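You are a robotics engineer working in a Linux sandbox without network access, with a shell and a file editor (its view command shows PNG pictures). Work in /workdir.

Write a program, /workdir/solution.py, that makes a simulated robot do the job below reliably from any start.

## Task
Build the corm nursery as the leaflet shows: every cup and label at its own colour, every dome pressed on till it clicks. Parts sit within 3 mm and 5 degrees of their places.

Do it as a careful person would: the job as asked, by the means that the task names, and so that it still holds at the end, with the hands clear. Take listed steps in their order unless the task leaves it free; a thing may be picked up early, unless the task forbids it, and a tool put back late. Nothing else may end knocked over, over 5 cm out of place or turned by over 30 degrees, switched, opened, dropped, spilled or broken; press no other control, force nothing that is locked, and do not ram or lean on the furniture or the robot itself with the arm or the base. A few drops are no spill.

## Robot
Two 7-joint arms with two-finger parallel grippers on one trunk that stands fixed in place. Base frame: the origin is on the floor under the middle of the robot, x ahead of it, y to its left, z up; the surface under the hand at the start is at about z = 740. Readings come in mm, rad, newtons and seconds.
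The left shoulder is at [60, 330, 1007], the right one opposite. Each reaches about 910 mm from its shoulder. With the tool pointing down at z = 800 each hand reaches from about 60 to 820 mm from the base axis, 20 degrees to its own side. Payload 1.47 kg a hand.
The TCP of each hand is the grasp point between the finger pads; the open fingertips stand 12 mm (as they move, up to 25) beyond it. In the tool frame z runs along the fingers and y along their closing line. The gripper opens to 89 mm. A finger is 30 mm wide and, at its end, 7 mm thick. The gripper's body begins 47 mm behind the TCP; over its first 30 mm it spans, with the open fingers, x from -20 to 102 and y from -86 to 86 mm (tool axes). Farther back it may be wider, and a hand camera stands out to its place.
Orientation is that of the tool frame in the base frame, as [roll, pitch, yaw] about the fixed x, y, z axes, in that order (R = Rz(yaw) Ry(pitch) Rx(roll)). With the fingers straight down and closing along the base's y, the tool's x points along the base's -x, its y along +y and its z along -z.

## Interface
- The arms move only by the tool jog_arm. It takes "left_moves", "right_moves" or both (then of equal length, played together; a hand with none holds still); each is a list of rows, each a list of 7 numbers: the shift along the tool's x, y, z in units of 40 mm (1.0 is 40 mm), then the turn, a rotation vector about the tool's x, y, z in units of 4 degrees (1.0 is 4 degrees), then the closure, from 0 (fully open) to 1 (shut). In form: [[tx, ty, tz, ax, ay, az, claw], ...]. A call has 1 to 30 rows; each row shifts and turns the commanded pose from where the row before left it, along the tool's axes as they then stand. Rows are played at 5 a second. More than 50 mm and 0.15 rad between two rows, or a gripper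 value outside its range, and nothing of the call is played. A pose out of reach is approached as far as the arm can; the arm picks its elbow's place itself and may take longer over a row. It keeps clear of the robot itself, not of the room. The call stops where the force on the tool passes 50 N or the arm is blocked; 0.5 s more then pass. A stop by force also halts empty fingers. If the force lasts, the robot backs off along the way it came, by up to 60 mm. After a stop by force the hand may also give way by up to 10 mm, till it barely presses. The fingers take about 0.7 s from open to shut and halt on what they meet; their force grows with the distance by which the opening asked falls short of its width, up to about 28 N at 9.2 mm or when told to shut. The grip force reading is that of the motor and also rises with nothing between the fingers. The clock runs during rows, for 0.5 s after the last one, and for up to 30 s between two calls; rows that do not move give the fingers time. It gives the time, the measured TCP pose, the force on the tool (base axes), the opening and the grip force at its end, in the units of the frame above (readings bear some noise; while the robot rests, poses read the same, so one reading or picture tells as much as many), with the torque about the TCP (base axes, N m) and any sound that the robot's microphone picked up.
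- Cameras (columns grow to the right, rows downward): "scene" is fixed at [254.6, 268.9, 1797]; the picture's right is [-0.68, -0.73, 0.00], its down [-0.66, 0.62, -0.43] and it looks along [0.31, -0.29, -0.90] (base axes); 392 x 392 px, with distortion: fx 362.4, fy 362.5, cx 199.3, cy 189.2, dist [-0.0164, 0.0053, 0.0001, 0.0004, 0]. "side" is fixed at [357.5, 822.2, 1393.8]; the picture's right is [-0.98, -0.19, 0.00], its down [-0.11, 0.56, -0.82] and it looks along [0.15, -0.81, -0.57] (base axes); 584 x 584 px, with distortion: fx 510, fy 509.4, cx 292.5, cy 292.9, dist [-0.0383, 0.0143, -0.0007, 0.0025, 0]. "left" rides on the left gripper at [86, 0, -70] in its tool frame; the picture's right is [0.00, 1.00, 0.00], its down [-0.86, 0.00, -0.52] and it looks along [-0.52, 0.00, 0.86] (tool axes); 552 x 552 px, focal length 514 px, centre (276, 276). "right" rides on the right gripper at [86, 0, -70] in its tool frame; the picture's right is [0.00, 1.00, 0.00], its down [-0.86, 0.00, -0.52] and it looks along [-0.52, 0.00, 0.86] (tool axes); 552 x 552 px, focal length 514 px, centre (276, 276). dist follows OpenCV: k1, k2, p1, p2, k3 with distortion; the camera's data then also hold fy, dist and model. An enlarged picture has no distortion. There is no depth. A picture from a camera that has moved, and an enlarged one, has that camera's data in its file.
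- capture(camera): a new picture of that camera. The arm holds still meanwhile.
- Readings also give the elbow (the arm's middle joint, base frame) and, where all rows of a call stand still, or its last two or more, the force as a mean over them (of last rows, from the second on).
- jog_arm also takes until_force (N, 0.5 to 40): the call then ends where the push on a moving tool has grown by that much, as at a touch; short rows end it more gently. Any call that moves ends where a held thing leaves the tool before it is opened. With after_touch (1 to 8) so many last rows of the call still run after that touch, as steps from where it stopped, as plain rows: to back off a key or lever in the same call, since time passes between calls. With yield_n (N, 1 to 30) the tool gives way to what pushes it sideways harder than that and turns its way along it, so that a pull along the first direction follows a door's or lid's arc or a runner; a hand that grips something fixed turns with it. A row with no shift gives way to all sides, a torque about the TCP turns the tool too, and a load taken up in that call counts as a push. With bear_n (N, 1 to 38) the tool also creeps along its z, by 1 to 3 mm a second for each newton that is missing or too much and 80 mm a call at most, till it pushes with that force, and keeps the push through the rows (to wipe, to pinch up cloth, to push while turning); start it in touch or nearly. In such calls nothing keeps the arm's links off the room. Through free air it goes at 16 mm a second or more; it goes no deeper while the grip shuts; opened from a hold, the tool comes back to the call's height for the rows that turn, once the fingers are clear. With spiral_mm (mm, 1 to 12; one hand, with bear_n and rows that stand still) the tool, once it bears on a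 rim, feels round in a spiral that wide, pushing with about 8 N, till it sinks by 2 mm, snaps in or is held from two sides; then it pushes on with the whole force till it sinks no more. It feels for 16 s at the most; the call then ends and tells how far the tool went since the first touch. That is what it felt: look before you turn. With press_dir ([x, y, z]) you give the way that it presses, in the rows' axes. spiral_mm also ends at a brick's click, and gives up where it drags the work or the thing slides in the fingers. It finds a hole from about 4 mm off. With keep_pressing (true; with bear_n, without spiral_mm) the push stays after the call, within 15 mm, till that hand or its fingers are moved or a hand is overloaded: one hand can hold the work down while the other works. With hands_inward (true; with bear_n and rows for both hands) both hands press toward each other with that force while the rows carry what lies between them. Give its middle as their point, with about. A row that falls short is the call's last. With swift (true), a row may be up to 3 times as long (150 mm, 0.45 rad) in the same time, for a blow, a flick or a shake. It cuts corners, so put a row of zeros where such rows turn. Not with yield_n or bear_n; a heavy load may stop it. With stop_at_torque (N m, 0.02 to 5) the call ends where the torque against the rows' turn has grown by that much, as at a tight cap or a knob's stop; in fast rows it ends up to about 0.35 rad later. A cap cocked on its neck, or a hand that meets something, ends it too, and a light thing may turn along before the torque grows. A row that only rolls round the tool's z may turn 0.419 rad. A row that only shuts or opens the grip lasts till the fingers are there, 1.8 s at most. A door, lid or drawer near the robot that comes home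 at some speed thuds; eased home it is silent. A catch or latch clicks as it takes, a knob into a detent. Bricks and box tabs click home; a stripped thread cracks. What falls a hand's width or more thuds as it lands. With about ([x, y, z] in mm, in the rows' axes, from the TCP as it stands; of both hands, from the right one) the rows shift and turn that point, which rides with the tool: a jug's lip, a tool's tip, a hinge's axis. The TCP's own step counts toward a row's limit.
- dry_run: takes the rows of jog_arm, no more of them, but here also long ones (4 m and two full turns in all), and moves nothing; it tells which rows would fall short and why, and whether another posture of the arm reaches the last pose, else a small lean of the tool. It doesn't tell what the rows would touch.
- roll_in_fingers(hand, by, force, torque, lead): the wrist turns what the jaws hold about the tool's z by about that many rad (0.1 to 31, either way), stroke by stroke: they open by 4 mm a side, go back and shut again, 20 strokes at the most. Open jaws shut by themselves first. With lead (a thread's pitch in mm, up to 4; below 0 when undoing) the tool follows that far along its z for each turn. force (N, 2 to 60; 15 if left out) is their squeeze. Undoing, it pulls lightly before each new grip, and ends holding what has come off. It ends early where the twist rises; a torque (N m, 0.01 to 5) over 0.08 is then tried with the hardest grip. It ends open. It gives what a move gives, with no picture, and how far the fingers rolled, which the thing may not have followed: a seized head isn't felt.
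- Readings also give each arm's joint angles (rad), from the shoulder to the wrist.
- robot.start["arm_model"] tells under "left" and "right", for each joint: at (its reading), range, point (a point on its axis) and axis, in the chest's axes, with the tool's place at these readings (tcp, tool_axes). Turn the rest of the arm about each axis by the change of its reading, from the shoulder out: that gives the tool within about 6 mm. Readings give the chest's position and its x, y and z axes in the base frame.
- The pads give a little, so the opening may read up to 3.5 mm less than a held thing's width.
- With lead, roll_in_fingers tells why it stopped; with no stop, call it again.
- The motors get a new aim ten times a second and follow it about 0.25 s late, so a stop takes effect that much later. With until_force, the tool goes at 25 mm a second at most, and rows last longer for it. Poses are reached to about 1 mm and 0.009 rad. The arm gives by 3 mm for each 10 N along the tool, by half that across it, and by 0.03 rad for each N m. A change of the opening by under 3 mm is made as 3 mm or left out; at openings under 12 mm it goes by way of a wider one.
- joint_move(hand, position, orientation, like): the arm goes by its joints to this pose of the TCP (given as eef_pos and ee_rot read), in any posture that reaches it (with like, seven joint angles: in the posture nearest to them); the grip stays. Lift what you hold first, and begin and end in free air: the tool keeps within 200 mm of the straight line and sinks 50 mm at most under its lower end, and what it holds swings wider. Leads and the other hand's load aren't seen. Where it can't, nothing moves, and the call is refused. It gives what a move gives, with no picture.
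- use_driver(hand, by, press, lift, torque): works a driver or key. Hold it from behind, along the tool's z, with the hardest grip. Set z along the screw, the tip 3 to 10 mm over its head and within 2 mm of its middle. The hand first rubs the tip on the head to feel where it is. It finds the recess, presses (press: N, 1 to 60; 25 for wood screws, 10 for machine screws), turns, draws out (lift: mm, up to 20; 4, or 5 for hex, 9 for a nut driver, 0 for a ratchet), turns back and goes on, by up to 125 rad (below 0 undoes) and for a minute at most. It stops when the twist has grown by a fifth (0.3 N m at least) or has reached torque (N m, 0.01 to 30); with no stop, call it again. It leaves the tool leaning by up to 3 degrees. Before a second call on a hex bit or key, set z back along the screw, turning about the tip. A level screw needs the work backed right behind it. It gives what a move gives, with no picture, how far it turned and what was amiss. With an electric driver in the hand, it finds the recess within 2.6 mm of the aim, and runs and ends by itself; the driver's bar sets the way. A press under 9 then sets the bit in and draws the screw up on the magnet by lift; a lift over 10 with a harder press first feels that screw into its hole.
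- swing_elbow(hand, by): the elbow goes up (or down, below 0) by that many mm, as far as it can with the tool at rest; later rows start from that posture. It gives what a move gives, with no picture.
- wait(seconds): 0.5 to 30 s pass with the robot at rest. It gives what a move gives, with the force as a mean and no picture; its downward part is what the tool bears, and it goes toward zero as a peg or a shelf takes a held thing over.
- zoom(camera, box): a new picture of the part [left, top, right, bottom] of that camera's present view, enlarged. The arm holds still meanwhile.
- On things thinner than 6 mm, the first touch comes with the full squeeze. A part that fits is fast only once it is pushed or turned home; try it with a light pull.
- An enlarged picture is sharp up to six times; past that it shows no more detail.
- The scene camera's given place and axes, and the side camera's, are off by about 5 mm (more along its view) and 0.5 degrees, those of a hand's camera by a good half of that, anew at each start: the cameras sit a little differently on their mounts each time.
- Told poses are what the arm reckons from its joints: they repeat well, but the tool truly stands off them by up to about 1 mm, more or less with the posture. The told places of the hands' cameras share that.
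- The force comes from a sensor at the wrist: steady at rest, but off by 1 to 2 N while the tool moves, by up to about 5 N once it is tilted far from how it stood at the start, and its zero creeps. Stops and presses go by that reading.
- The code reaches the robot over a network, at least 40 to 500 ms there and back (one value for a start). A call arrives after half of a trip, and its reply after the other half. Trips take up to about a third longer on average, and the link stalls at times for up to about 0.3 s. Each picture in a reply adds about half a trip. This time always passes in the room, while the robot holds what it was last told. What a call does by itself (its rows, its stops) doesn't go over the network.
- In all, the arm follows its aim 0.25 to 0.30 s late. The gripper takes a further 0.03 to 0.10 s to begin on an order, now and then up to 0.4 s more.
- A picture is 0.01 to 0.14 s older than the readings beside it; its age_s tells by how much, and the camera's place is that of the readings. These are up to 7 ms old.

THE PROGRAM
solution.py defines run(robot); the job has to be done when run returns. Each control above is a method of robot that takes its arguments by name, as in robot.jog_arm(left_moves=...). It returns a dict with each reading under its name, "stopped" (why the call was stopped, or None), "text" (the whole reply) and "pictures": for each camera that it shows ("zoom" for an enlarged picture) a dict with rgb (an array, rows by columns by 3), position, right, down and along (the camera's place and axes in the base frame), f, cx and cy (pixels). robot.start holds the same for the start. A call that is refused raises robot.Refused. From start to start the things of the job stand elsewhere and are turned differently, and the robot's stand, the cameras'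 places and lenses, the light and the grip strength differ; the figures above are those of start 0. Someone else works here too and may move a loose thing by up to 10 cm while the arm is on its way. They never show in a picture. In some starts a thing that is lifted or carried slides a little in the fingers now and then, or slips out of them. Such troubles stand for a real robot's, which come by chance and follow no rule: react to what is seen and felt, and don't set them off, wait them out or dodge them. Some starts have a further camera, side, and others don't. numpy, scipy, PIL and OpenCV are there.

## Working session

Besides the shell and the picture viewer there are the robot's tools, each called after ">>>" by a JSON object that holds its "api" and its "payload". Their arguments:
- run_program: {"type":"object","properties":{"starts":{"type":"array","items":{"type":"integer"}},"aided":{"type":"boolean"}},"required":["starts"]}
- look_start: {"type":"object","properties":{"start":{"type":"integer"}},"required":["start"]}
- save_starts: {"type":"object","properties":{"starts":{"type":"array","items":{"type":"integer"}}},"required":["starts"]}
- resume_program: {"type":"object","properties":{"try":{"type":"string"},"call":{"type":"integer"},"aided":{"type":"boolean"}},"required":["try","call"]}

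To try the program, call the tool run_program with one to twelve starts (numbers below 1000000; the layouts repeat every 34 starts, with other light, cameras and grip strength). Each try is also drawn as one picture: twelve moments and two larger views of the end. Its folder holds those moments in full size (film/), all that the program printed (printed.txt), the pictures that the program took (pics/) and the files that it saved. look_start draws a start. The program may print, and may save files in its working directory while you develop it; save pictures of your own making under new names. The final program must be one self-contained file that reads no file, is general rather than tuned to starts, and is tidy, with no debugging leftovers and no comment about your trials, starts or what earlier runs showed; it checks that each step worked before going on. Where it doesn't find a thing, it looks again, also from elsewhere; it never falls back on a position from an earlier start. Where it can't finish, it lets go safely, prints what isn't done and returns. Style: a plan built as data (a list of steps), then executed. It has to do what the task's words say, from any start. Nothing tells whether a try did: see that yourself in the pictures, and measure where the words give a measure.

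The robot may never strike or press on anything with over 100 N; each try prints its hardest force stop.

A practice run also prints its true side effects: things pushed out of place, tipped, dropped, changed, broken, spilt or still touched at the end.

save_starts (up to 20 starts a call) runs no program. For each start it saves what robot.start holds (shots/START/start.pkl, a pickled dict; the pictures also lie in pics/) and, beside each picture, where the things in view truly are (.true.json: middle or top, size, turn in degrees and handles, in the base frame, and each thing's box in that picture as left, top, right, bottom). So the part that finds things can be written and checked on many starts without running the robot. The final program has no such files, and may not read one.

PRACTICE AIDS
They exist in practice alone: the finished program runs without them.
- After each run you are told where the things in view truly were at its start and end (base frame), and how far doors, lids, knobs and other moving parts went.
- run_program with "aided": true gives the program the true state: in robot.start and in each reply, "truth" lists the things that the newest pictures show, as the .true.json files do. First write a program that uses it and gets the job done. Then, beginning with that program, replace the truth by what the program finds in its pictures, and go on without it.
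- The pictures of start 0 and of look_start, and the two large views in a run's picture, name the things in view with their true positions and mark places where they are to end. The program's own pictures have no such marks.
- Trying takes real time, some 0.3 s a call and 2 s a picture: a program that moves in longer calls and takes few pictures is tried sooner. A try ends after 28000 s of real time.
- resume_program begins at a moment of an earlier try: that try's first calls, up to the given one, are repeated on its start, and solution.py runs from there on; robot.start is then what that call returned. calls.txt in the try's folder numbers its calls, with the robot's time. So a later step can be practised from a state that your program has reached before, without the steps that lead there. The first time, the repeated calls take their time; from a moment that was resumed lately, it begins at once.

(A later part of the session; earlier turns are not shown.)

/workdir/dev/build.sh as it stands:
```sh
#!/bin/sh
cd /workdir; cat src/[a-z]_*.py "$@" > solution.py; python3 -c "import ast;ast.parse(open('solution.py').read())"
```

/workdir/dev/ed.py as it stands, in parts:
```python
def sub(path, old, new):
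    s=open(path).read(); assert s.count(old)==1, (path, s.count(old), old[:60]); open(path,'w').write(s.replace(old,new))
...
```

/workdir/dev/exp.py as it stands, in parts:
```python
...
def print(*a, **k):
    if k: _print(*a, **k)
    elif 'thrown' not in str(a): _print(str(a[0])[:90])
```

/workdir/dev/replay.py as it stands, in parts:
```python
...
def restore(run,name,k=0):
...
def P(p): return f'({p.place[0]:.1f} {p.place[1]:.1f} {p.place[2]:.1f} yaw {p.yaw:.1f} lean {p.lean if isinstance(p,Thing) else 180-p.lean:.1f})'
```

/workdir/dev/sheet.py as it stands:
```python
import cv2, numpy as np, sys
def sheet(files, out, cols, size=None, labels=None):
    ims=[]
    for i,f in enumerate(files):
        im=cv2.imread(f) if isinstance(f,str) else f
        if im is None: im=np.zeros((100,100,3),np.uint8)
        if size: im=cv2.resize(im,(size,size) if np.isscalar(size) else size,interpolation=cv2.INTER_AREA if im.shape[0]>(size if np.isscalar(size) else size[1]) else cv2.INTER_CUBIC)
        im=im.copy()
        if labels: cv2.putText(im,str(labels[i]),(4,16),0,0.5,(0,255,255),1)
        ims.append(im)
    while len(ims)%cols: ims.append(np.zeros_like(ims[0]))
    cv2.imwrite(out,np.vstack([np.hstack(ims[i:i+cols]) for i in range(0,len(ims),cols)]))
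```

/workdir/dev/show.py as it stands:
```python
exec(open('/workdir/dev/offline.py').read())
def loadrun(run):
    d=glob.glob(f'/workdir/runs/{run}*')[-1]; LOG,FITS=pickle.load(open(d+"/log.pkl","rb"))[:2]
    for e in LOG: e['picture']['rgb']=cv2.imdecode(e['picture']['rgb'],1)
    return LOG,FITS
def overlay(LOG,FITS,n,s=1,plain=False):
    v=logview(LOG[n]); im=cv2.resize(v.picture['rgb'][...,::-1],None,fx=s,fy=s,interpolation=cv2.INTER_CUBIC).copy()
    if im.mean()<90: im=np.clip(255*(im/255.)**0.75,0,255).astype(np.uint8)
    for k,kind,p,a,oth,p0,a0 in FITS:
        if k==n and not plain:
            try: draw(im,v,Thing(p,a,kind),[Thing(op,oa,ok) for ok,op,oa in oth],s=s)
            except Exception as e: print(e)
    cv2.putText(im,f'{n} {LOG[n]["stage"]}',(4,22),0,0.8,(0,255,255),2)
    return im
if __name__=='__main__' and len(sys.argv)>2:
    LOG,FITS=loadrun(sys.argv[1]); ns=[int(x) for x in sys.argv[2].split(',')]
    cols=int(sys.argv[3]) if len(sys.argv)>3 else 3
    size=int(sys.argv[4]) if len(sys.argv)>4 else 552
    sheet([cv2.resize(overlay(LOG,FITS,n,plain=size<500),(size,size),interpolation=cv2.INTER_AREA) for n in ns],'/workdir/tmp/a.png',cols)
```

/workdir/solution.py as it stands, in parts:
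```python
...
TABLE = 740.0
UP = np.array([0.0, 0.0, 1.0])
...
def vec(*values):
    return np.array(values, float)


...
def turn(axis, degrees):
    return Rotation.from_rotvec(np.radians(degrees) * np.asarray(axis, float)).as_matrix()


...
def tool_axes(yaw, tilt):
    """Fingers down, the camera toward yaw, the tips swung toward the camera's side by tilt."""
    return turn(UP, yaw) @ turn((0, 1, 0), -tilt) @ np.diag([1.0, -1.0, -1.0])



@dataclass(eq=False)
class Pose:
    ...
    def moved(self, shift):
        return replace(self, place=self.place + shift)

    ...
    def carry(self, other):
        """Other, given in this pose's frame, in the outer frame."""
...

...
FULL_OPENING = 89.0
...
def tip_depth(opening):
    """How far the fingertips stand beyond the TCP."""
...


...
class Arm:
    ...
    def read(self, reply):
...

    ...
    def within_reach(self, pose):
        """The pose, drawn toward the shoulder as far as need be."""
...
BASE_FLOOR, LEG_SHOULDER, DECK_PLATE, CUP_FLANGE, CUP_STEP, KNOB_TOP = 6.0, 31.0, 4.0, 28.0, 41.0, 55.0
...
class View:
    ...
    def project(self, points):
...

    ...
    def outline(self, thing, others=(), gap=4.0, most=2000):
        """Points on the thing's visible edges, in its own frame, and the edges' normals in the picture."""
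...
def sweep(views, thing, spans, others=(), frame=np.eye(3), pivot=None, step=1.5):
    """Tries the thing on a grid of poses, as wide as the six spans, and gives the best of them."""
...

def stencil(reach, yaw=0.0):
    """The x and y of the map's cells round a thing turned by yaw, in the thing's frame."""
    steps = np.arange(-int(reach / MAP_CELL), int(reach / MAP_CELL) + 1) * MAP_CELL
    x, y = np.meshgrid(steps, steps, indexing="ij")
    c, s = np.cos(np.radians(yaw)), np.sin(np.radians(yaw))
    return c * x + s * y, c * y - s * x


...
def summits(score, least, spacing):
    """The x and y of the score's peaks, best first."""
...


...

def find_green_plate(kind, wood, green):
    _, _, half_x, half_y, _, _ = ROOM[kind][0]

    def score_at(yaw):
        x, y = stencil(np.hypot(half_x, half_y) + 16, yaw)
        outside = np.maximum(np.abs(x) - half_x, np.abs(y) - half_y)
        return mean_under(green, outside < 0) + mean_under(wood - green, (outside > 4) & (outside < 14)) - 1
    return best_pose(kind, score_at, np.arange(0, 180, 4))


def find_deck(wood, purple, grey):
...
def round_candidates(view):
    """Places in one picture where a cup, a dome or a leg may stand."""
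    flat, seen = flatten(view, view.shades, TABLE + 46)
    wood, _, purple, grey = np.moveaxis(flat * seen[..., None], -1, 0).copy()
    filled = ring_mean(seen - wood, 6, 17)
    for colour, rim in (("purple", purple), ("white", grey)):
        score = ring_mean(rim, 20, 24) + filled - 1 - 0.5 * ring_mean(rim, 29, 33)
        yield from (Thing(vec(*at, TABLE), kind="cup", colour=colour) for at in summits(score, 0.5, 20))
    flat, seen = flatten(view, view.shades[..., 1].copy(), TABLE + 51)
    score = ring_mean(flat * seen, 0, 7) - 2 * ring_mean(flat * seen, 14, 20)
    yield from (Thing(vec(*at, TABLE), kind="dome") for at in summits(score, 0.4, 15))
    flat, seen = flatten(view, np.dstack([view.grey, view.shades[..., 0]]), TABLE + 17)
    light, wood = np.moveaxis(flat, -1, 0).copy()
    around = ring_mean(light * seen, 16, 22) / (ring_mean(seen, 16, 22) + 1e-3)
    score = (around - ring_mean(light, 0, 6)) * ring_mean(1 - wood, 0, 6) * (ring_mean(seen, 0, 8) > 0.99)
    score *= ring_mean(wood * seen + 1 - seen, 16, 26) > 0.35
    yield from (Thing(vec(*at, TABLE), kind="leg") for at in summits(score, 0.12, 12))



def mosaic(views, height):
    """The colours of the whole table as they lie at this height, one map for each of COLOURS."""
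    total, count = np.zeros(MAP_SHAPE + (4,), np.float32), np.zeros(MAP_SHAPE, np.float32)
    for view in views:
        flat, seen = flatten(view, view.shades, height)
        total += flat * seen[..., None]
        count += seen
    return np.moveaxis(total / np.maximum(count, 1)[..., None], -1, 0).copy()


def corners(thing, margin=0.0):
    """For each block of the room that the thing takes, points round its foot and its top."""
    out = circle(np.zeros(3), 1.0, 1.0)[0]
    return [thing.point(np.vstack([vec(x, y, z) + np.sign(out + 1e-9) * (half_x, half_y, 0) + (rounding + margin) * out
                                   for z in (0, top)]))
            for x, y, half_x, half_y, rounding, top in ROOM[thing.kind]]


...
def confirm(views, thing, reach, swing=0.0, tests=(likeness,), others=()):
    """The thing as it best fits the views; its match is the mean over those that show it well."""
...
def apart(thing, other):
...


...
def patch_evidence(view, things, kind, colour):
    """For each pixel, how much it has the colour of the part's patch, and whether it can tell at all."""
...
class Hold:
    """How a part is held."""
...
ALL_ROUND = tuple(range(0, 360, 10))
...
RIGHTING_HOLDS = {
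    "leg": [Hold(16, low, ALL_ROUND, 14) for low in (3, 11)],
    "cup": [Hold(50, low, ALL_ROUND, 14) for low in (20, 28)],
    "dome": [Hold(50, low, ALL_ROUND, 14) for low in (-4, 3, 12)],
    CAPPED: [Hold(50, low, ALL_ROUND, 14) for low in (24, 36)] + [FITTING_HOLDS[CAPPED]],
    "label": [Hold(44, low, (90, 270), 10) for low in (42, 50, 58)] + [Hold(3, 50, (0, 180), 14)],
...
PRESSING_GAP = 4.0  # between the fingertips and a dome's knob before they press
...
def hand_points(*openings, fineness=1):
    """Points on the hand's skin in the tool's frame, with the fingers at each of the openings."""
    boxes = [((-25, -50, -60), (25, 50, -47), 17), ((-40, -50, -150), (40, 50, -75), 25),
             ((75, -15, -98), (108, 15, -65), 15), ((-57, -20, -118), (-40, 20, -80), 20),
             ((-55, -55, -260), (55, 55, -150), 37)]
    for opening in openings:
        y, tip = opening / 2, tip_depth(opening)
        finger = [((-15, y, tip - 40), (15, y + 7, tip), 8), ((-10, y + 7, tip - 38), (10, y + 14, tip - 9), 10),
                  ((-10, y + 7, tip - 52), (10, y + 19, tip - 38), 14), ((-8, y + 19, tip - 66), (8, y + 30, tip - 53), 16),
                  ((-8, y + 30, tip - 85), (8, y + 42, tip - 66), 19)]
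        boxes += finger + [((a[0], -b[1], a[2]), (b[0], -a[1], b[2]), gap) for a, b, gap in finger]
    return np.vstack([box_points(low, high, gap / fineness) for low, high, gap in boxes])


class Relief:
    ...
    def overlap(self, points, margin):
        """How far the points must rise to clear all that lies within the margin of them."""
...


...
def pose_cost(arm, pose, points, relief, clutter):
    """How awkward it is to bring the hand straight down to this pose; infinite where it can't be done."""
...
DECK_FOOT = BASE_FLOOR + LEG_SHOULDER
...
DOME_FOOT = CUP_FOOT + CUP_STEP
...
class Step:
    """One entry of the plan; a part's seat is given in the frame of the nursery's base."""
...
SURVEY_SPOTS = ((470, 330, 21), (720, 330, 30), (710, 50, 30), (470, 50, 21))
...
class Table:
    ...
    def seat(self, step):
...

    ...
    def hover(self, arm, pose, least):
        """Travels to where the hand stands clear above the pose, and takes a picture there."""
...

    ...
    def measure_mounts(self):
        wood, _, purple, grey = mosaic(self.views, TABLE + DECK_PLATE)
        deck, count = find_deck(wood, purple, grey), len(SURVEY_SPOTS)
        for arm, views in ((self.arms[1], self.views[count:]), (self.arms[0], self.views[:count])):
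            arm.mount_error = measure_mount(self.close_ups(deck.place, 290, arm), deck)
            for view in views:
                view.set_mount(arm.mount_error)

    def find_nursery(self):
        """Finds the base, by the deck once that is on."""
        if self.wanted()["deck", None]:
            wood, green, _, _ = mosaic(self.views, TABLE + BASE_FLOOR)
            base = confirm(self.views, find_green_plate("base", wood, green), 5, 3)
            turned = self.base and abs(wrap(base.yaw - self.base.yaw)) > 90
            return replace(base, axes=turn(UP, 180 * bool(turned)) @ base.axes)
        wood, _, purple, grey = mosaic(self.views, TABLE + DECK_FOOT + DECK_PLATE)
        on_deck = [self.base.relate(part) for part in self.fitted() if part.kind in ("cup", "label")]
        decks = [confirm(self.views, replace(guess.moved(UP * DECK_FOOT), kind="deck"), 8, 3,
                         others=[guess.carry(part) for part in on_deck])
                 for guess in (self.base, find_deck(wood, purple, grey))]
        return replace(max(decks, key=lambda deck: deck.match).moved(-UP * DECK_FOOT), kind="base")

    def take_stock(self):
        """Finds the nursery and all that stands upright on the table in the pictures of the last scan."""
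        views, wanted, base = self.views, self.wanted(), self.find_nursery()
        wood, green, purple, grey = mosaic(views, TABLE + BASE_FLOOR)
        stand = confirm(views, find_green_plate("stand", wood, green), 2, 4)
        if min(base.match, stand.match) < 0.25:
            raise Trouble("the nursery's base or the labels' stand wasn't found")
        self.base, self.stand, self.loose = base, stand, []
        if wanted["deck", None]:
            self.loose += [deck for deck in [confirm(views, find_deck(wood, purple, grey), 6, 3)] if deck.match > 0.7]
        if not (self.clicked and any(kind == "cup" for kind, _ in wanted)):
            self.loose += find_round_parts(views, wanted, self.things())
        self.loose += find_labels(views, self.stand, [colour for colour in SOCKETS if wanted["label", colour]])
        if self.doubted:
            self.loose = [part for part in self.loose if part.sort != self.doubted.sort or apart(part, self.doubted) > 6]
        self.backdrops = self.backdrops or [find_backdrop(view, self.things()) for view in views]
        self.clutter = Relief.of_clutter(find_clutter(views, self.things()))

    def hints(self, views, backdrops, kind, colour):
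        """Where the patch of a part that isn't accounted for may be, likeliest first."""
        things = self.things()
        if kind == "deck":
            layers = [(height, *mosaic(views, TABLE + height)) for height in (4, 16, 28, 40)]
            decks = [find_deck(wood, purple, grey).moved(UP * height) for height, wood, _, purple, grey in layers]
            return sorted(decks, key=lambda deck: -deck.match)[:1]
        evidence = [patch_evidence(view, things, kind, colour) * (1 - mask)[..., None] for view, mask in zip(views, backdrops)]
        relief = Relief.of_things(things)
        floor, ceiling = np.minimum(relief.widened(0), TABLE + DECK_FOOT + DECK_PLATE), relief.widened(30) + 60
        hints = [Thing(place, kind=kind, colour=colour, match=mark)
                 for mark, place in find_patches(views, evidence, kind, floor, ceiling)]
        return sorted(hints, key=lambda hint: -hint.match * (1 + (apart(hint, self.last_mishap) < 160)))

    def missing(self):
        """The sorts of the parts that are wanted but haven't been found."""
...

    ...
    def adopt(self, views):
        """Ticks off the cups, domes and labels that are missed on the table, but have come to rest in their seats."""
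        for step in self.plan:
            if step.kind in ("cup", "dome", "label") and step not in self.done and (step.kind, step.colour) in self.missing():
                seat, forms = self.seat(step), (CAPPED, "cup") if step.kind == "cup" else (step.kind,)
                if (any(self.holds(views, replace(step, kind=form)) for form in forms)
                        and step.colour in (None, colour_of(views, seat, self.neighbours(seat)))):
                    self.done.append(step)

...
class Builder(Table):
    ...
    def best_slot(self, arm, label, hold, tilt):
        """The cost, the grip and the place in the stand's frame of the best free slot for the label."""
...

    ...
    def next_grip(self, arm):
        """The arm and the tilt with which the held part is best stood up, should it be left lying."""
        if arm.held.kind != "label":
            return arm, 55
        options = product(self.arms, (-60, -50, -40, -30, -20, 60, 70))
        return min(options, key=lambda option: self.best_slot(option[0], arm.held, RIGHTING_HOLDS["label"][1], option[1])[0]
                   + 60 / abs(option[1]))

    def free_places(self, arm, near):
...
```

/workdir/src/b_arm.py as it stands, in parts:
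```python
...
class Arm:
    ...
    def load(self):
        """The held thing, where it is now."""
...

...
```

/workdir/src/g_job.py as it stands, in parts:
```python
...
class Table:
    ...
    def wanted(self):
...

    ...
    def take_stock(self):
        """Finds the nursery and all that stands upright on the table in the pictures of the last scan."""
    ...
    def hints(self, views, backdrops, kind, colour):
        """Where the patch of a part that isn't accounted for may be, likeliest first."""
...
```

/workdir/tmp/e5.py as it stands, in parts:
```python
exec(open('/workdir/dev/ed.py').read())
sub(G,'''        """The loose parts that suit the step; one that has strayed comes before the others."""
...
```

View /workdir/runs/048_start106/film.png

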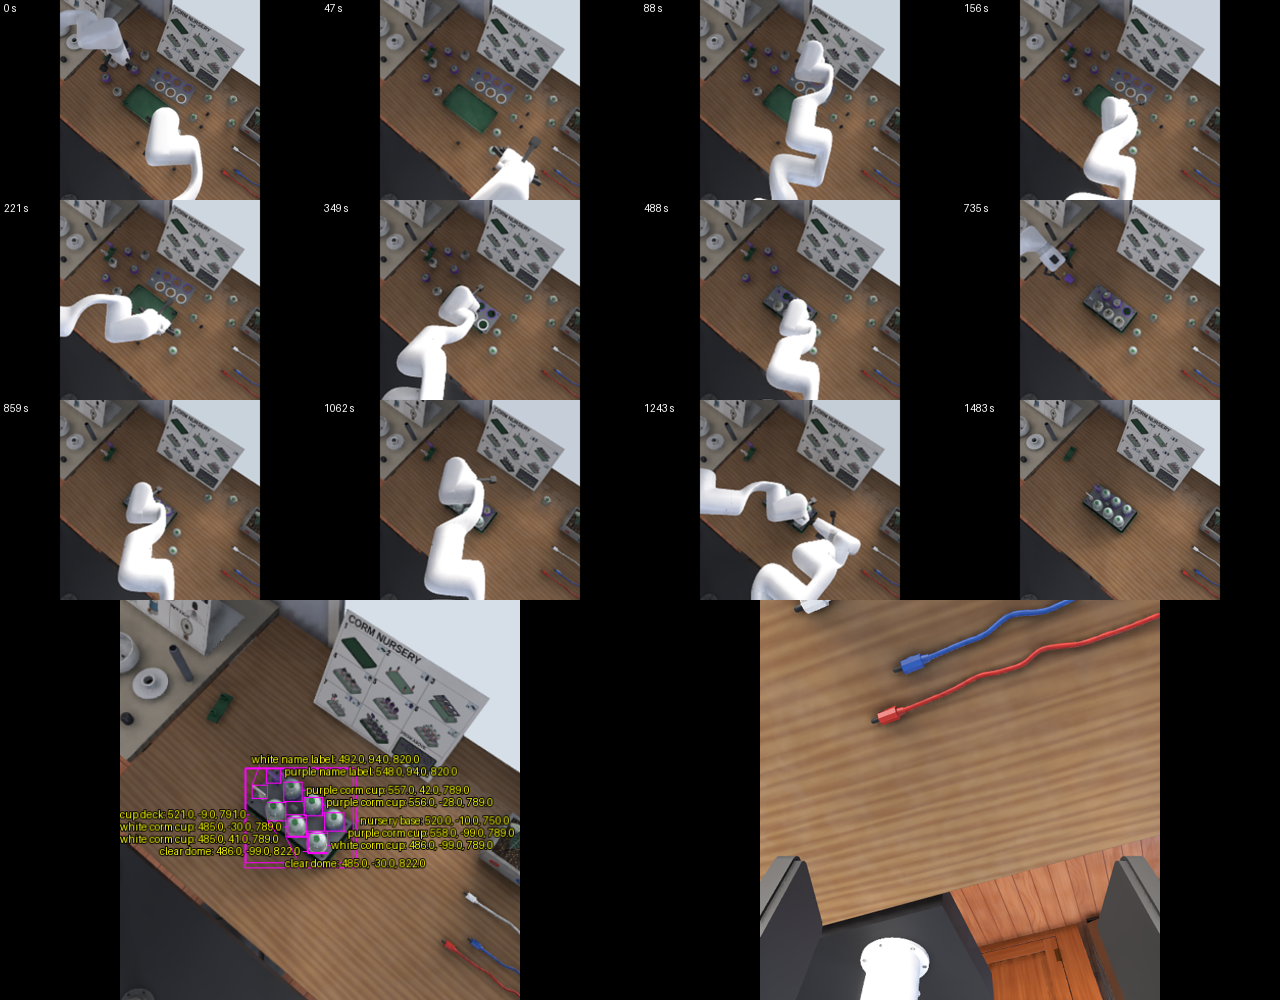

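```bash
cd /workdir && cp -r src src_before_tidy && cat dev/ed.py && awk 'length>120 {print FILENAME":"FNR": "length": "$0}' src/*.py; grep -n "find_deck" src/*.py dev/*.py
```

```text
def sub(path, old, new):
    s=open(path).read(); assert s.count(old)==1, (path, s.count(old), old[:60]); open(path,'w').write(s.replace(old,new))
def between(path, a, b, new):
    s=open(path).read(); i=s.index(a); j=s.index(b,i) if b else len(s); open(path,'w').write(s[:i]+new+s[j:])
A,B,C,D,E,F,G=[f'/workdir/src/{n}.py' for n in 'a_head b_arm c_shapes d_vision e_find f_room g_job'.split()]
src/d_vision.py:106: 121:     outlines = [(view, *view.outline(thing, others, gap=max(6.0, 1.5 * step), most=260 // len(views))) for view in views]
src/d_vision.py:145: 124:                 slope = np.stack([((view.project(points + 0.01 * a) - pixels) * normals).sum(1) / 0.01 for a in frame.T], 1)
src/e_find.py:284: 127:     """Marks and places in space, between the floor's and the ceiling's heights, where the views agree on the part's colour."""
src/e_find.py:299: 126:         tipped = [turn((1, 0, 0), roll) for roll in (0, 30, 60, 75, 90, 110)] + [turn((0, 1, 0), pitch) for pitch in (71, 90)]
src/e_find.py:348: 124:     tried = [sweep(views, guess.moved(UP * max(TABLE - guess.lowest, 0)), (reach, reach, reach / 4, 0, 0, 0), others, frame,
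src/f_room.py:41: 127: PRESSING_HOLDS = {tilt: Hold(0, KNOB_TOP + PRESSING_GAP, ALL_ROUND, 0, aside=11.0 * bool(tilt)) for tilt in (0, 8, 14, 20, 26)}
src/f_room.py:68: 124:                   ((-10, y + 7, tip - 52), (10, y + 19, tip - 38), 14), ((-8, y + 19, tip - 66), (8, y + 30, tip - 53), 16),
src/f_room.py:128: 125:     crowded = sum(cost * np.clip(clutter.overlap(points, margin) / 20, 0, 3) for margin, cost in ((0, 10), (12, 3), (26, 1)))
src/f_room.py:145: 121:     return np.minimum(15 - np.abs(x), tip_depth(hold.width) - z).max() + 4.0 * (thing.kind == "label" and hold.width > 6)
src/g_job.py:40: 122:         *[Step(f"dome on {cup} pressed till it clicks", "press_home", None, (x, y, DOME_FOOT)) for cup, _, x, y in rings],
src/g_job.py:114: 125:         points = np.vstack([hand_points(arm.opening, FULL_OPENING * (1 - arm.claw)), *([arm.held.skin] if arm.held else [])])
src/g_job.py:126: 122:             stops[1:1] = [arm.within_reach(Pose(pose.place, tool_axes(pose.yaw, 0))) for pose in stops if pose.lean < 150]
src/g_job.py:205: 121:             self.loose = [part for part in self.loose if part.sort != self.doubted.sort or apart(part, self.doubted) > 6]
src/g_job.py:216: 127:         evidence = [patch_evidence(view, things, kind, colour) * (1 - mask)[..., None] for view, mask in zip(views, backdrops)]
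src/g_job.py:228: 126:         """Looks closely, from several sides, wherever a missing part may lie, and then at the seats in which it may stick."""
src/g_job.py:273: 126:             if step.kind in ("cup", "dome", "label") and step not in self.done and (step.kind, step.colour) in self.missing():
src/g_job.py:288: 123:             covered = step.kind == "cup" and any(top.kind == "dome" and top.seat[:2] == step.seat[:2] for top in self.done)
src/g_job.py:337: 121:         return sorted((part for part in parts if part.stray), key=lambda part: apart(part, self.seat(step)))[:1] or parts
src/g_job.py:481: 124:         return min(options, key=lambda option: self.best_slot(option[0], arm.held, RIGHTING_HOLDS["label"][1], option[1])[0]
src/g_job.py:495: 129:             bare = (spot for spot in spots if max(ground.overlap(cloud + spot, margin) for ground in (relief, self.clutter)) < 0)
src/g_job.py:497: 126:                 cost = pose_cost(arm, pose.moved(spot), points, relief, self.clutter) + np.linalg.norm(spot - near.place) / 80
src/g_job.py:593: 125:         """Holds the deck down with the helper's fingertips, if there is room; a hand that held it so far stays till then."""
src/g_job.py:608: 123:         """The cost and the tool's pose, in the seat's frame, of the best way to have the fingertips over a dome's knob."""
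src/g_job.py:699: 126:         view = self.hover(arm, replace(arm.tool, place=vec(*arm.tool.place[:2], self.seat(step).carry(way.put).place[2])), 45)
src/e_find.py:90:def find_deck(wood, purple, grey):
src/g_job.py:171:        deck, count = find_deck(wood, purple, grey), len(SURVEY_SPOTS)
src/g_job.py:188:                 for guess in (self.base, find_deck(wood, purple, grey))]
src/g_job.py:200:            self.loose += [deck for deck in [confirm(views, find_deck(wood, purple, grey), 6, 3)] if deck.match > 0.7]
src/g_job.py:214:            decks = [find_deck(wood, purple, grey).moved(UP * height) for height, wood, _, purple, grey in layers]
dev/t1.py:17:    for t in (find_green_plate('base',g,142,75,3),find_green_plate('stand',g,18,50,5),find_deck(w,p,gr)): print(t.kind,t.place,t.yaw,t.match,time.time()-t0)
dev/t23.py:16:    taken=[confirm(views, find_green_plate("stand", wood, green), 2, 4),confirm(views, find_green_plate("base", wood, green), 5, 3),confirm(views, find_deck(wood, purple, grey), 6, 3)]
dev/t9.py:6:    base=confirm(views,find_green_plate('base',g,142,75,3),5,3); stand=confirm(views,find_green_plate('stand',g,18,50,5),4,4); deck=confirm(views,find_deck(w,p,gr),6,3)
dev/t_survey.py:22:    deck=find_deck(w,p,gr); print(deck.place,deck.yaw,deck.match)
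```

```bash
cd /workdir && cat > tmp/tidy.py <<'EOF'
exec(open('/workdir/dev/ed.py').read())
sub(A,"np.diag([1.0, -1.0, -1.0])\n\n\n\n@dataclass","np.diag([1.0, -1.0, -1.0])\n\n\n@dataclass")
sub(E,"summits(score, 0.12, 12))\n\n\n\ndef mosaic","summits(score, 0.12, 12))\n\n\ndef mosaic")

# vision
sub(D,'''    outlines = [(view, *view.outline(thing, others, gap=max(6.0, 1.5 * step), most=260 // len(views))) for view in views]
''','''    gap, most = max(6.0, 1.5 * step), 260 // len(views)
    outlines = [(view, *view.outline(thing, others, gap, most)) for view in views]
''')
sub(D,'''                slope = np.stack([((view.project(points + 0.01 * a) - pixels) * normals).sum(1) / 0.01 for a in frame.T], 1)
''','''                slope = np.stack([((view.project(points + 0.01 * axis) - pixels) * normals).sum(1) / 0.01
                                  for axis in frame.T], 1)
''')

# finding
sub(E,'''def find_deck(wood, purple, grey):
    def score_at(yaw):''','''def find_deck(views, height):
    """The deck as it would lie on the table under where its plate shows at this height."""
    _, _, purple, grey = mosaic(views, height)

    def score_at(yaw):''')
sub(E,'''def find_green_plate(kind, wood, green):
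    _, _, half_x''','''def find_green_plate(views, kind):
    """The nursery's base or the labels' stand."""
    wood, green, _, _ = mosaic(views, TABLE + BASE_FLOOR)
    _, _, half_x''')
s=open(E).read()
i=s.index("def mosaic("); j=s.index("def corners(")
block=s[i:j]; s=s[:i]+s[j:]
k=s.index("def stencil(")
open(E,'w').write(s[:k]+block+s[k:])
sub(E,'''    """Marks and places in space, between the floor's and the ceiling's heights, where the views agree on the part's colour."""''',
      '''    """Marks and places, between the floor's and the ceiling's heights, where the views agree on the part's colour."""''')
sub(E,'''        tipped = [turn((1, 0, 0), roll) for roll in (0, 30, 60, 75, 90, 110)] + [turn((0, 1, 0), pitch) for pitch in (71, 90)]
''','''        tipped = [turn((1, 0, 0), roll) for roll in (0, 30, 60, 75, 90, 110)]
        tipped += [turn((0, 1, 0), pitch) for pitch in (71, 90)]
''')
sub(E,'''    tried = [sweep(views, guess.moved(UP * max(TABLE - guess.lowest, 0)), (reach, reach, reach / 4, 0, 0, 0), others, frame,
                   step=4.0) for guess in guesses]
''','''    tried = [sweep(views, guess.moved(UP * max(TABLE - guess.lowest, 0)), (reach, reach, reach / 4, 0, 0, 0),
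                   others, frame, step=4.0) for guess in guesses]
''')

# room
sub(F,'''PRESSING_HOLDS = {tilt: Hold(0, KNOB_TOP + PRESSING_GAP, ALL_ROUND, 0, aside=11.0 * bool(tilt)) for tilt in (0, 8, 14, 20, 26)}
''','''PRESSING_HOLDS = {tilt: Hold(0, KNOB_TOP + PRESSING_GAP, ALL_ROUND, 0, aside=11.0 * bool(tilt))
                  for tilt in (0, 8, 14, 20, 26)}
''')
sub(F,'''        finger = [((-15, y, tip - 40), (15, y + 7, tip), 8), ((-10, y + 7, tip - 38), (10, y + 14, tip - 9), 10),
                  ((-10, y + 7, tip - 52), (10, y + 19, tip - 38), 14), ((-8, y + 19, tip - 66), (8, y + 30, tip - 53), 16),
                  ((-8, y + 30, tip - 85), (8, y + 42, tip - 66), 19)]
''','''        finger = [((-15, y, tip - 40), (15, y + 7, tip), 8),
                  ((-10, y + 7, tip - 38), (10, y + 14, tip - 9), 10),
                  ((-10, y + 7, tip - 52), (10, y + 19, tip - 38), 14),
                  ((-8, y + 19, tip - 66), (8, y + 30, tip - 53), 16),
                  ((-8, y + 30, tip - 85), (8, y + 42, tip - 66), 19)]
''')
sub(F,'''    crowded = sum(cost * np.clip(clutter.overlap(points, margin) / 20, 0, 3) for margin, cost in ((0, 10), (12, 3), (26, 1)))
''','''    crowded = sum(cost * np.clip(clutter.overlap(points, margin) / 20, 0, 3)
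                  for margin, cost in ((0, 10), (12, 3), (26, 1)))
''')
sub(F,'''    return np.minimum(15 - np.abs(x), tip_depth(hold.width) - z).max() + 4.0 * (thing.kind == "label" and hold.width > 6)
''','''    by_edges = thing.kind == "label" and hold.width > 6
    return np.minimum(15 - np.abs(x), tip_depth(hold.width) - z).max() + 4.0 * by_edges
''')

# job
sub(G,'''        *[Step(f"dome on {cup} pressed till it clicks", "press_home", None, (x, y, DOME_FOOT)) for cup, _, x, y in rings],
''','''        *[Step(f"dome on {cup} pressed till it clicks", "press_home", None, (x, y, DOME_FOOT))
          for cup, _, x, y in rings],
''')
sub(G,'''        points = np.vstack([hand_points(arm.opening, FULL_OPENING * (1 - arm.claw)), *([arm.held.skin] if arm.held else [])])
''','''        load = [arm.held.skin] if arm.held else []
        points = np.vstack([hand_points(arm.opening, FULL_OPENING * (1 - arm.claw)), *load])
''')
sub(G,'''            stops[1:1] = [arm.within_reach(Pose(pose.place, tool_axes(pose.yaw, 0))) for pose in stops if pose.lean < 150]
''','''            stops[1:1] = [arm.within_reach(Pose(pose.place, tool_axes(pose.yaw, 0)))
                          for pose in stops if pose.lean < 150]
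''')
sub(G,'''        wood, _, purple, grey = mosaic(self.views, TABLE + DECK_PLATE)
        deck, count = find_deck(wood, purple, grey), len(SURVEY_SPOTS)
''','''        deck, count = find_deck(self.views, TABLE + DECK_PLATE), len(SURVEY_SPOTS)
''')
sub(G,'''            wood, green, _, _ = mosaic(self.views, TABLE + BASE_FLOOR)
            base = confirm(self.views, find_green_plate("base", wood, green), 5, 3)
''','''            base = confirm(self.views, find_green_plate(self.views, "base"), 5, 3)
''')
sub(G,'''        wood, _, purple, grey = mosaic(self.views, TABLE + DECK_FOOT + DECK_PLATE)
''','')
sub(G,'''for guess in (self.base, find_deck(wood, purple, grey))]''','''for guess in (self.base, find_deck(self.views, TABLE + DECK_FOOT + DECK_PLATE))]''')
sub(G,'''        wood, green, purple, grey = mosaic(views, TABLE + BASE_FLOOR)
        stand = confirm(views, find_green_plate("stand", wood, green), 2, 4)
''','''        stand = confirm(views, find_green_plate(views, "stand"), 2, 4)
''')
sub(G,'''            self.loose += [deck for deck in [confirm(views, find_deck(wood, purple, grey), 6, 3)] if deck.match > 0.7]
''','''            deck = confirm(views, find_deck(views, TABLE + BASE_FLOOR), 6, 3)
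            self.loose = [deck] if deck.match > 0.7 else []
''')
sub(G,'''            self.loose = [part for part in self.loose if part.sort != self.doubted.sort or apart(part, self.doubted) > 6]
''','''            self.loose = [part for part in self.loose
                          if part.sort != self.doubted.sort or apart(part, self.doubted) > 6]
''')
sub(G,'''            layers = [(height, *mosaic(views, TABLE + height)) for height in (4, 16, 28, 40)]
            decks = [find_deck(wood, purple, grey).moved(UP * height) for height, wood, _, purple, grey in layers]
''','''            decks = [find_deck(views, TABLE + height).moved(UP * height) for height in (4, 16, 28, 40)]
''')
sub(G,'''        evidence = [patch_evidence(view, things, kind, colour) * (1 - mask)[..., None] for view, mask in zip(views, backdrops)]
''','''        evidence = [patch_evidence(view, things, kind, colour) * (1 - mask)[..., None]
                    for view, mask in zip(views, backdrops)]
''')
sub(G,'''"""Looks closely, from several sides, wherever a missing part may lie, and then at the seats in which it may stick."""''',
      '''"""Looks closely, from several sides, wherever a missing part may lie, and then at its open seats."""''')
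sub(G,'''        for step in self.plan:
            if step.kind in ("cup", "dome", "label") and step not in self.done and (step.kind, step.colour) in self.missing():
''','''        for step in (step for step in self.plan if step.kind in ("cup", "dome", "label")):
            if step not in self.done and (step.kind, step.colour) in self.missing():
''')
sub(G,'''            covered = step.kind == "cup" and any(top.kind == "dome" and top.seat[:2] == step.seat[:2] for top in self.done)
''','''            covered = step.kind == "cup" and any(top.kind == "dome" and top.seat[:2] == step.seat[:2]
                                                 for top in self.done)
''')
sub(G,'''        return sorted((part for part in parts if part.stray), key=lambda part: apart(part, self.seat(step)))[:1] or parts
''','''        strays = [part for part in parts if part.stray]
        return [min(strays, key=lambda part: apart(part, self.seat(step)))] if strays else parts
''')
sub(G,'''        options = product(self.arms, (-60, -50, -40, -30, -20, 60, 70))
        return min(options, key=lambda option: self.best_slot(option[0], arm.held, RIGHTING_HOLDS["label"][1], option[1])[0]
                   + 60 / abs(option[1]))
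''','''        costs = {(taker, tilt): self.best_slot(taker, arm.held, RIGHTING_HOLDS["label"][1], tilt)[0] + 60 / abs(tilt)
                 for taker, tilt in product(self.arms, (-60, -50, -40, -30, -20, 60, 70))}
        return min(costs, key=costs.get)
''')
sub(G,'''            bare = (spot for spot in spots if max(ground.overlap(cloud + spot, margin) for ground in (relief, self.clutter)) < 0)
''','''            bare = (spot for spot in spots
                    if max(ground.overlap(cloud + spot, margin) for ground in (relief, self.clutter)) < 0)
''')
sub(G,'''                cost = pose_cost(arm, pose.moved(spot), points, relief, self.clutter) + np.linalg.norm(spot - near.place) / 80
''','''                cost = pose_cost(arm, pose.moved(spot), points, relief, self.clutter)
                cost += np.linalg.norm(spot - near.place) / 80
''')
sub(G,'''"""Holds the deck down with the helper's fingertips, if there is room; a hand that held it so far stays till then."""''',
      '''"""Holds the deck down with the helper's fingertips, if there is room; the other hand holds it till then."""''')
sub(G,'''"""The cost and the tool's pose, in the seat's frame, of the best way to have the fingertips over a dome's knob."""''',
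      '''"""The cost and the tool's pose, in the seat's frame, of the best way to have the fingertips over a knob."""''')
sub(G,'''        view = self.hover(arm, replace(arm.tool, place=vec(*arm.tool.place[:2], self.seat(step).carry(way.put).place[2])), 45)
''','''        height = self.seat(step).carry(way.put).place[2]
        view = self.hover(arm, replace(arm.tool, place=vec(*arm.tool.place[:2], height)), 45)
''')
EOF
python3 tmp/tidy.py && dev/build.sh && awk 'length>120 {print FILENAME":"FNR": "length}' solution.py; python3 -m pyflakes solution.py 2>&1 | head; python3 -m pycodestyle --max-line-length=120 solution.py 2>&1 | head; wc solution.py; grep -n -i "debug\|truth\|start[0-9]\|trial\|open(" solution.py; cat dev/replay.py
```

```text
python3.13: No module named pyflakes
python3.13: No module named pycodestyle
  2043  12791 104731 solution.py
1873:    def reopen(self, action, seat=None):
1881:            self.reopen("press_home", top)
1970:            self.reopen("fit", step.seat)
2015:                self.reopen("press_loose")
import os
exec(open('/workdir/dev/show.py').read().split("if __name__")[0])
class R: start=pickle.load(open('/workdir/shots/0/start.pkl','rb'))
def restore(run,name,k=0):
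    LOG,FITS=loadrun(run); d=glob.glob(f'/workdir/runs/{run}*')[-1]
    st=[s for s in pickle.load(open(d+'/states.pkl','rb')) if s[0]==name]
    if k is None: return [(s[1],s[2]) for s in st]
    _,n,args,done,base,stand,loose,vn=st[k][:8]
    b=Builder(R,build_plan()); b.done=[b.plan[i+(i>=24 and int(os.path.basename(d)[:3])<=46)] for i in done]
    T=lambda t:Thing(*t)
    b.base,b.stand,b.loose=T(base),T(stand),[T(t) for t in loose]
    b.tints={a:wood_tint([logview(LOG[i]) for i in vn if LOG[i]['side']==a.side]) for a in b.arms}
    def V(i):
        v=logview(LOG[i]); sort_colours(v,b.tints[b.arms[LOG[i]['side']=='right']]); v.n=i; return v
    b.views=[V(i) for i in vn]; b.V=V; b.n=n; b.args=args; b.LOG=LOG
    b.backdrops=[find_backdrop(V(i),b.things()) for i in range(8)]
    b.clutter=Relief.of_clutter(find_clutter(b.views,b.things()))
    return b
def P(p): return f'({p.place[0]:.1f} {p.place[1]:.1f} {p.place[2]:.1f} yaw {p.yaw:.1f} lean {p.lean if isinstance(p,Thing) else 180-p.lean:.1f})'
```

```bash
cd /workdir && head -20 dev/show.py && cat > tmp/names.py <<'EOF'
import builtins, dis, types, sys
src=open('/workdir/solution.py').read()
code=compile(src,'solution.py','exec')
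g={'__name__':'sol'}
import types
m=types.ModuleType('sol'); sys.modules['sol']=m
exec(code,m.__dict__)
used=set()
def walk(c):
    for i in dis.get_instructions(c):
        if i.opname in('LOAD_GLOBAL','LOAD_NAME'):
            used.add(i.argval)
            if i.opname=='LOAD_GLOBAL' and i.argval not in m.__dict__ and not hasattr(builtins,i.argval): print('undefined',i.argval,c.co_name)
    loads={i.argval for i in dis.get_instructions(c) if i.opname.startswith(('LOAD_FAST','LOAD_DEREF','LOAD_CLOSURE','STORE_FAST_LOAD_FAST'))}
    flat=set()
    for l in loads: flat|=set(l) if isinstance(l,tuple) else {l}
    un=[v for v in c.co_varnames if v not in flat and v not in('_','self','step') and not v.startswith('.') and v not in c.co_cellvars]
    if un: print('unused',c.co_name,un)
    for k in c.co_consts:
        if isinstance(k,types.CodeType): walk(k)
walk(code)
print([n for n in m.__dict__ if n not in used and not n.startswith('__')])
EOF
python3 tmp/names.py
```

```text
exec(open('/workdir/dev/offline.py').read())
def loadrun(run):
    d=glob.glob(f'/workdir/runs/{run}*')[-1]; LOG,FITS=pickle.load(open(d+"/log.pkl","rb"))[:2]
    for e in LOG: e['picture']['rgb']=cv2.imdecode(e['picture']['rgb'],1)
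    return LOG,FITS
def overlay(LOG,FITS,n,s=1,plain=False):
    v=logview(LOG[n]); im=cv2.resize(v.picture['rgb'][...,::-1],None,fx=s,fy=s,interpolation=cv2.INTER_CUBIC).copy()
    if im.mean()<90: im=np.clip(255*(im/255.)**0.75,0,255).astype(np.uint8)
    for k,kind,p,a,oth,p0,a0 in FITS:
        if k==n and not plain:
            try: draw(im,v,Thing(p,a,kind),[Thing(op,oa,ok) for ok,op,oa in oth],s=s)
            except Exception as e: print(e)
    cv2.putText(im,f'{n} {LOG[n]["stage"]}',(4,22),0,0.8,(0,255,255),2)
    return im
if __name__=='__main__' and len(sys.argv)>2:
    LOG,FITS=loadrun(sys.argv[1]); ns=[int(x) for x in sys.argv[2].split(',')]
    cols=int(sys.argv[3]) if len(sys.argv)>3 else 3
    size=int(sys.argv[4]) if len(sys.argv)>4 else 552
    sheet([cv2.resize(overlay(LOG,FITS,n,plain=size<500),(size,size),interpolation=cv2.INTER_AREA) for n in ns],'/workdir/tmp/a.png',cols)
unused edges ['eye']
unused edges ['eye']
unused hides ['eye']
['run']
```

```bash
cd /workdir && head -20 dev/offline.py; cat > tmp/eq.py <<'EOF'
exec(open('/workdir/dev/replay.py').read())
for run in ('048_start102','048_start101'):
    print(restore(run,'take_stock',None))
    for k in range(len(restore(run,'take_stock',None)))[:4]:
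        b=restore(run,'take_stock',k) if k else None
        if not b: continue
        b.take_stock()
        print(run,k,P(b.base),P(b.stand),[(t.kind,P(t)) for t in b.loose][:3],len(b.loose))
        if b.wanted()['deck',None]: print([P(h) for h in b.hints(b.views,b.backdrops,'deck',None)])
EOF
timeout 500 python3 tmp/eq.py
```

```text
import sys,glob,json,re,pickle,time
sys.path.insert(0,'/workdir/dev')
src=''.join(open(f).read() for f in sorted(glob.glob('/workdir/src/[a-z]_*.py')))
exec(compile(src,'sol','exec'))
from sheet import sheet
np.set_printoptions(precision=2,suppress=True,linewidth=200)
def load(png):
    p={k:(np.array(v) if isinstance(v,list) else v) for k,v in json.load(open(png[:-4]+'.json')).items()}
    p['rgb']=cv2.imread(png)[...,::-1].copy(); return p
def mkview(p,err=np.zeros(6),opening=89.):
    t=Pose(vec(*p['position']),np.array([p['right'],p['down'],p['along']]).T).carry(CAMERA.inverse())
    v=View(p,Fingers(t.place,t.axes,opening=opening),err); v.picture=p; return v
def draw(im,view,thing,others=(),col=(0,255,255),s=1,text=None):
    l,n=view.outline(thing,others)
    for u,v in view.project(thing.point(l))*s:
        im[int(v),int(u)]=col
        if s>1: im[int(v)-1:int(v)+1,int(u)-1:int(u)+1]=col
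    if text is not None:
        u,v=view.project(thing.place)*s; cv2.putText(im,text,(int(u)+10,int(v)-10),0,0.4,col,1)
def logview(e,err=None):
[]
[]
```

```bash
cd /workdir && cat > tmp/eq.py <<'EOF'
exec(open('/workdir/dev/replay.py').read())
for run in ('048_start102','048_start101'):
    d=glob.glob(f'/workdir/runs/{run}*')[-1]
    st=pickle.load(open(d+'/states.pkl','rb'))
    print(Counter(s[0] for s in st))
    for name in ('search',):
      for k in range(len(restore(run,name,None)))[:3]:
        b=restore(run,name,k)
        print('was',P(b.base),P(b.stand),len(b.loose))
        b.take_stock()
        print(run,k,P(b.base),P(b.stand),[(t.kind,P(t)) for t in b.loose][:3],len(b.loose))
        if b.wanted()['deck',None]: print([P(h) for h in b.hints(b.views,b.backdrops,'deck',None)])
EOF
timeout 500 python3 tmp/eq.py
```

```text
Counter({'choose_way': 27, 'search': 2})
was (393.2 -60.5 740.0 yaw -2.6 lean 0.0) (594.3 376.5 740.0 yaw 108.5 lean 0.0) 7
048_start102 0 (393.3 -61.2 740.0 yaw -2.6 lean 0.0) (594.3 376.5 740.0 yaw 108.5 lean 0.0) [('dome', '(603.9 -197.8 740.0 yaw 0.0 lean 0.0)'), ('dome', '(552.2 -309.7 740.0 yaw -0.0 lean 0.0)'), ('dome', '(523.6 -224.5 740.0 yaw 0.0 lean 0.0)')] 7
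was (393.2 -60.2 740.0 yaw -2.4 lean 0.0) (597.3 377.6 740.0 yaw 108.5 lean 0.0) 1
048_start102 1 (393.8 -60.9 740.0 yaw -2.4 lean 0.0) (597.3 377.6 740.0 yaw 108.5 lean 0.0) [('label', '(624.5 387.6 748.0 yaw 108.0 lean 0.0)')] 1
Counter({'choose_way': 23, 'search': 1})
was (550.7 -50.0 740.0 yaw -89.1 lean 0.0) (551.7 360.8 740.0 yaw 88.5 lean 0.0) 4
048_start101 0 (549.9 -50.3 740.0 yaw -89.0 lean 0.0) (551.7 360.8 740.0 yaw 88.5 lean 0.0) [('dome', '(426.7 -327.7 740.0 yaw 0.0 lean 0.0)'), ('dome', '(521.6 -246.2 740.0 yaw -0.0 lean 0.0)'), ('label', '(522.9 361.5 748.0 yaw 87.3 lean 0.0)')] 4
```

```bash
cd /workdir && dev/build.sh && md5sum solution.py && cp solution.py tmp/final_a.py
```

```text
af20f487a2e7185b23a3268c4d8ba379  solution.py
```

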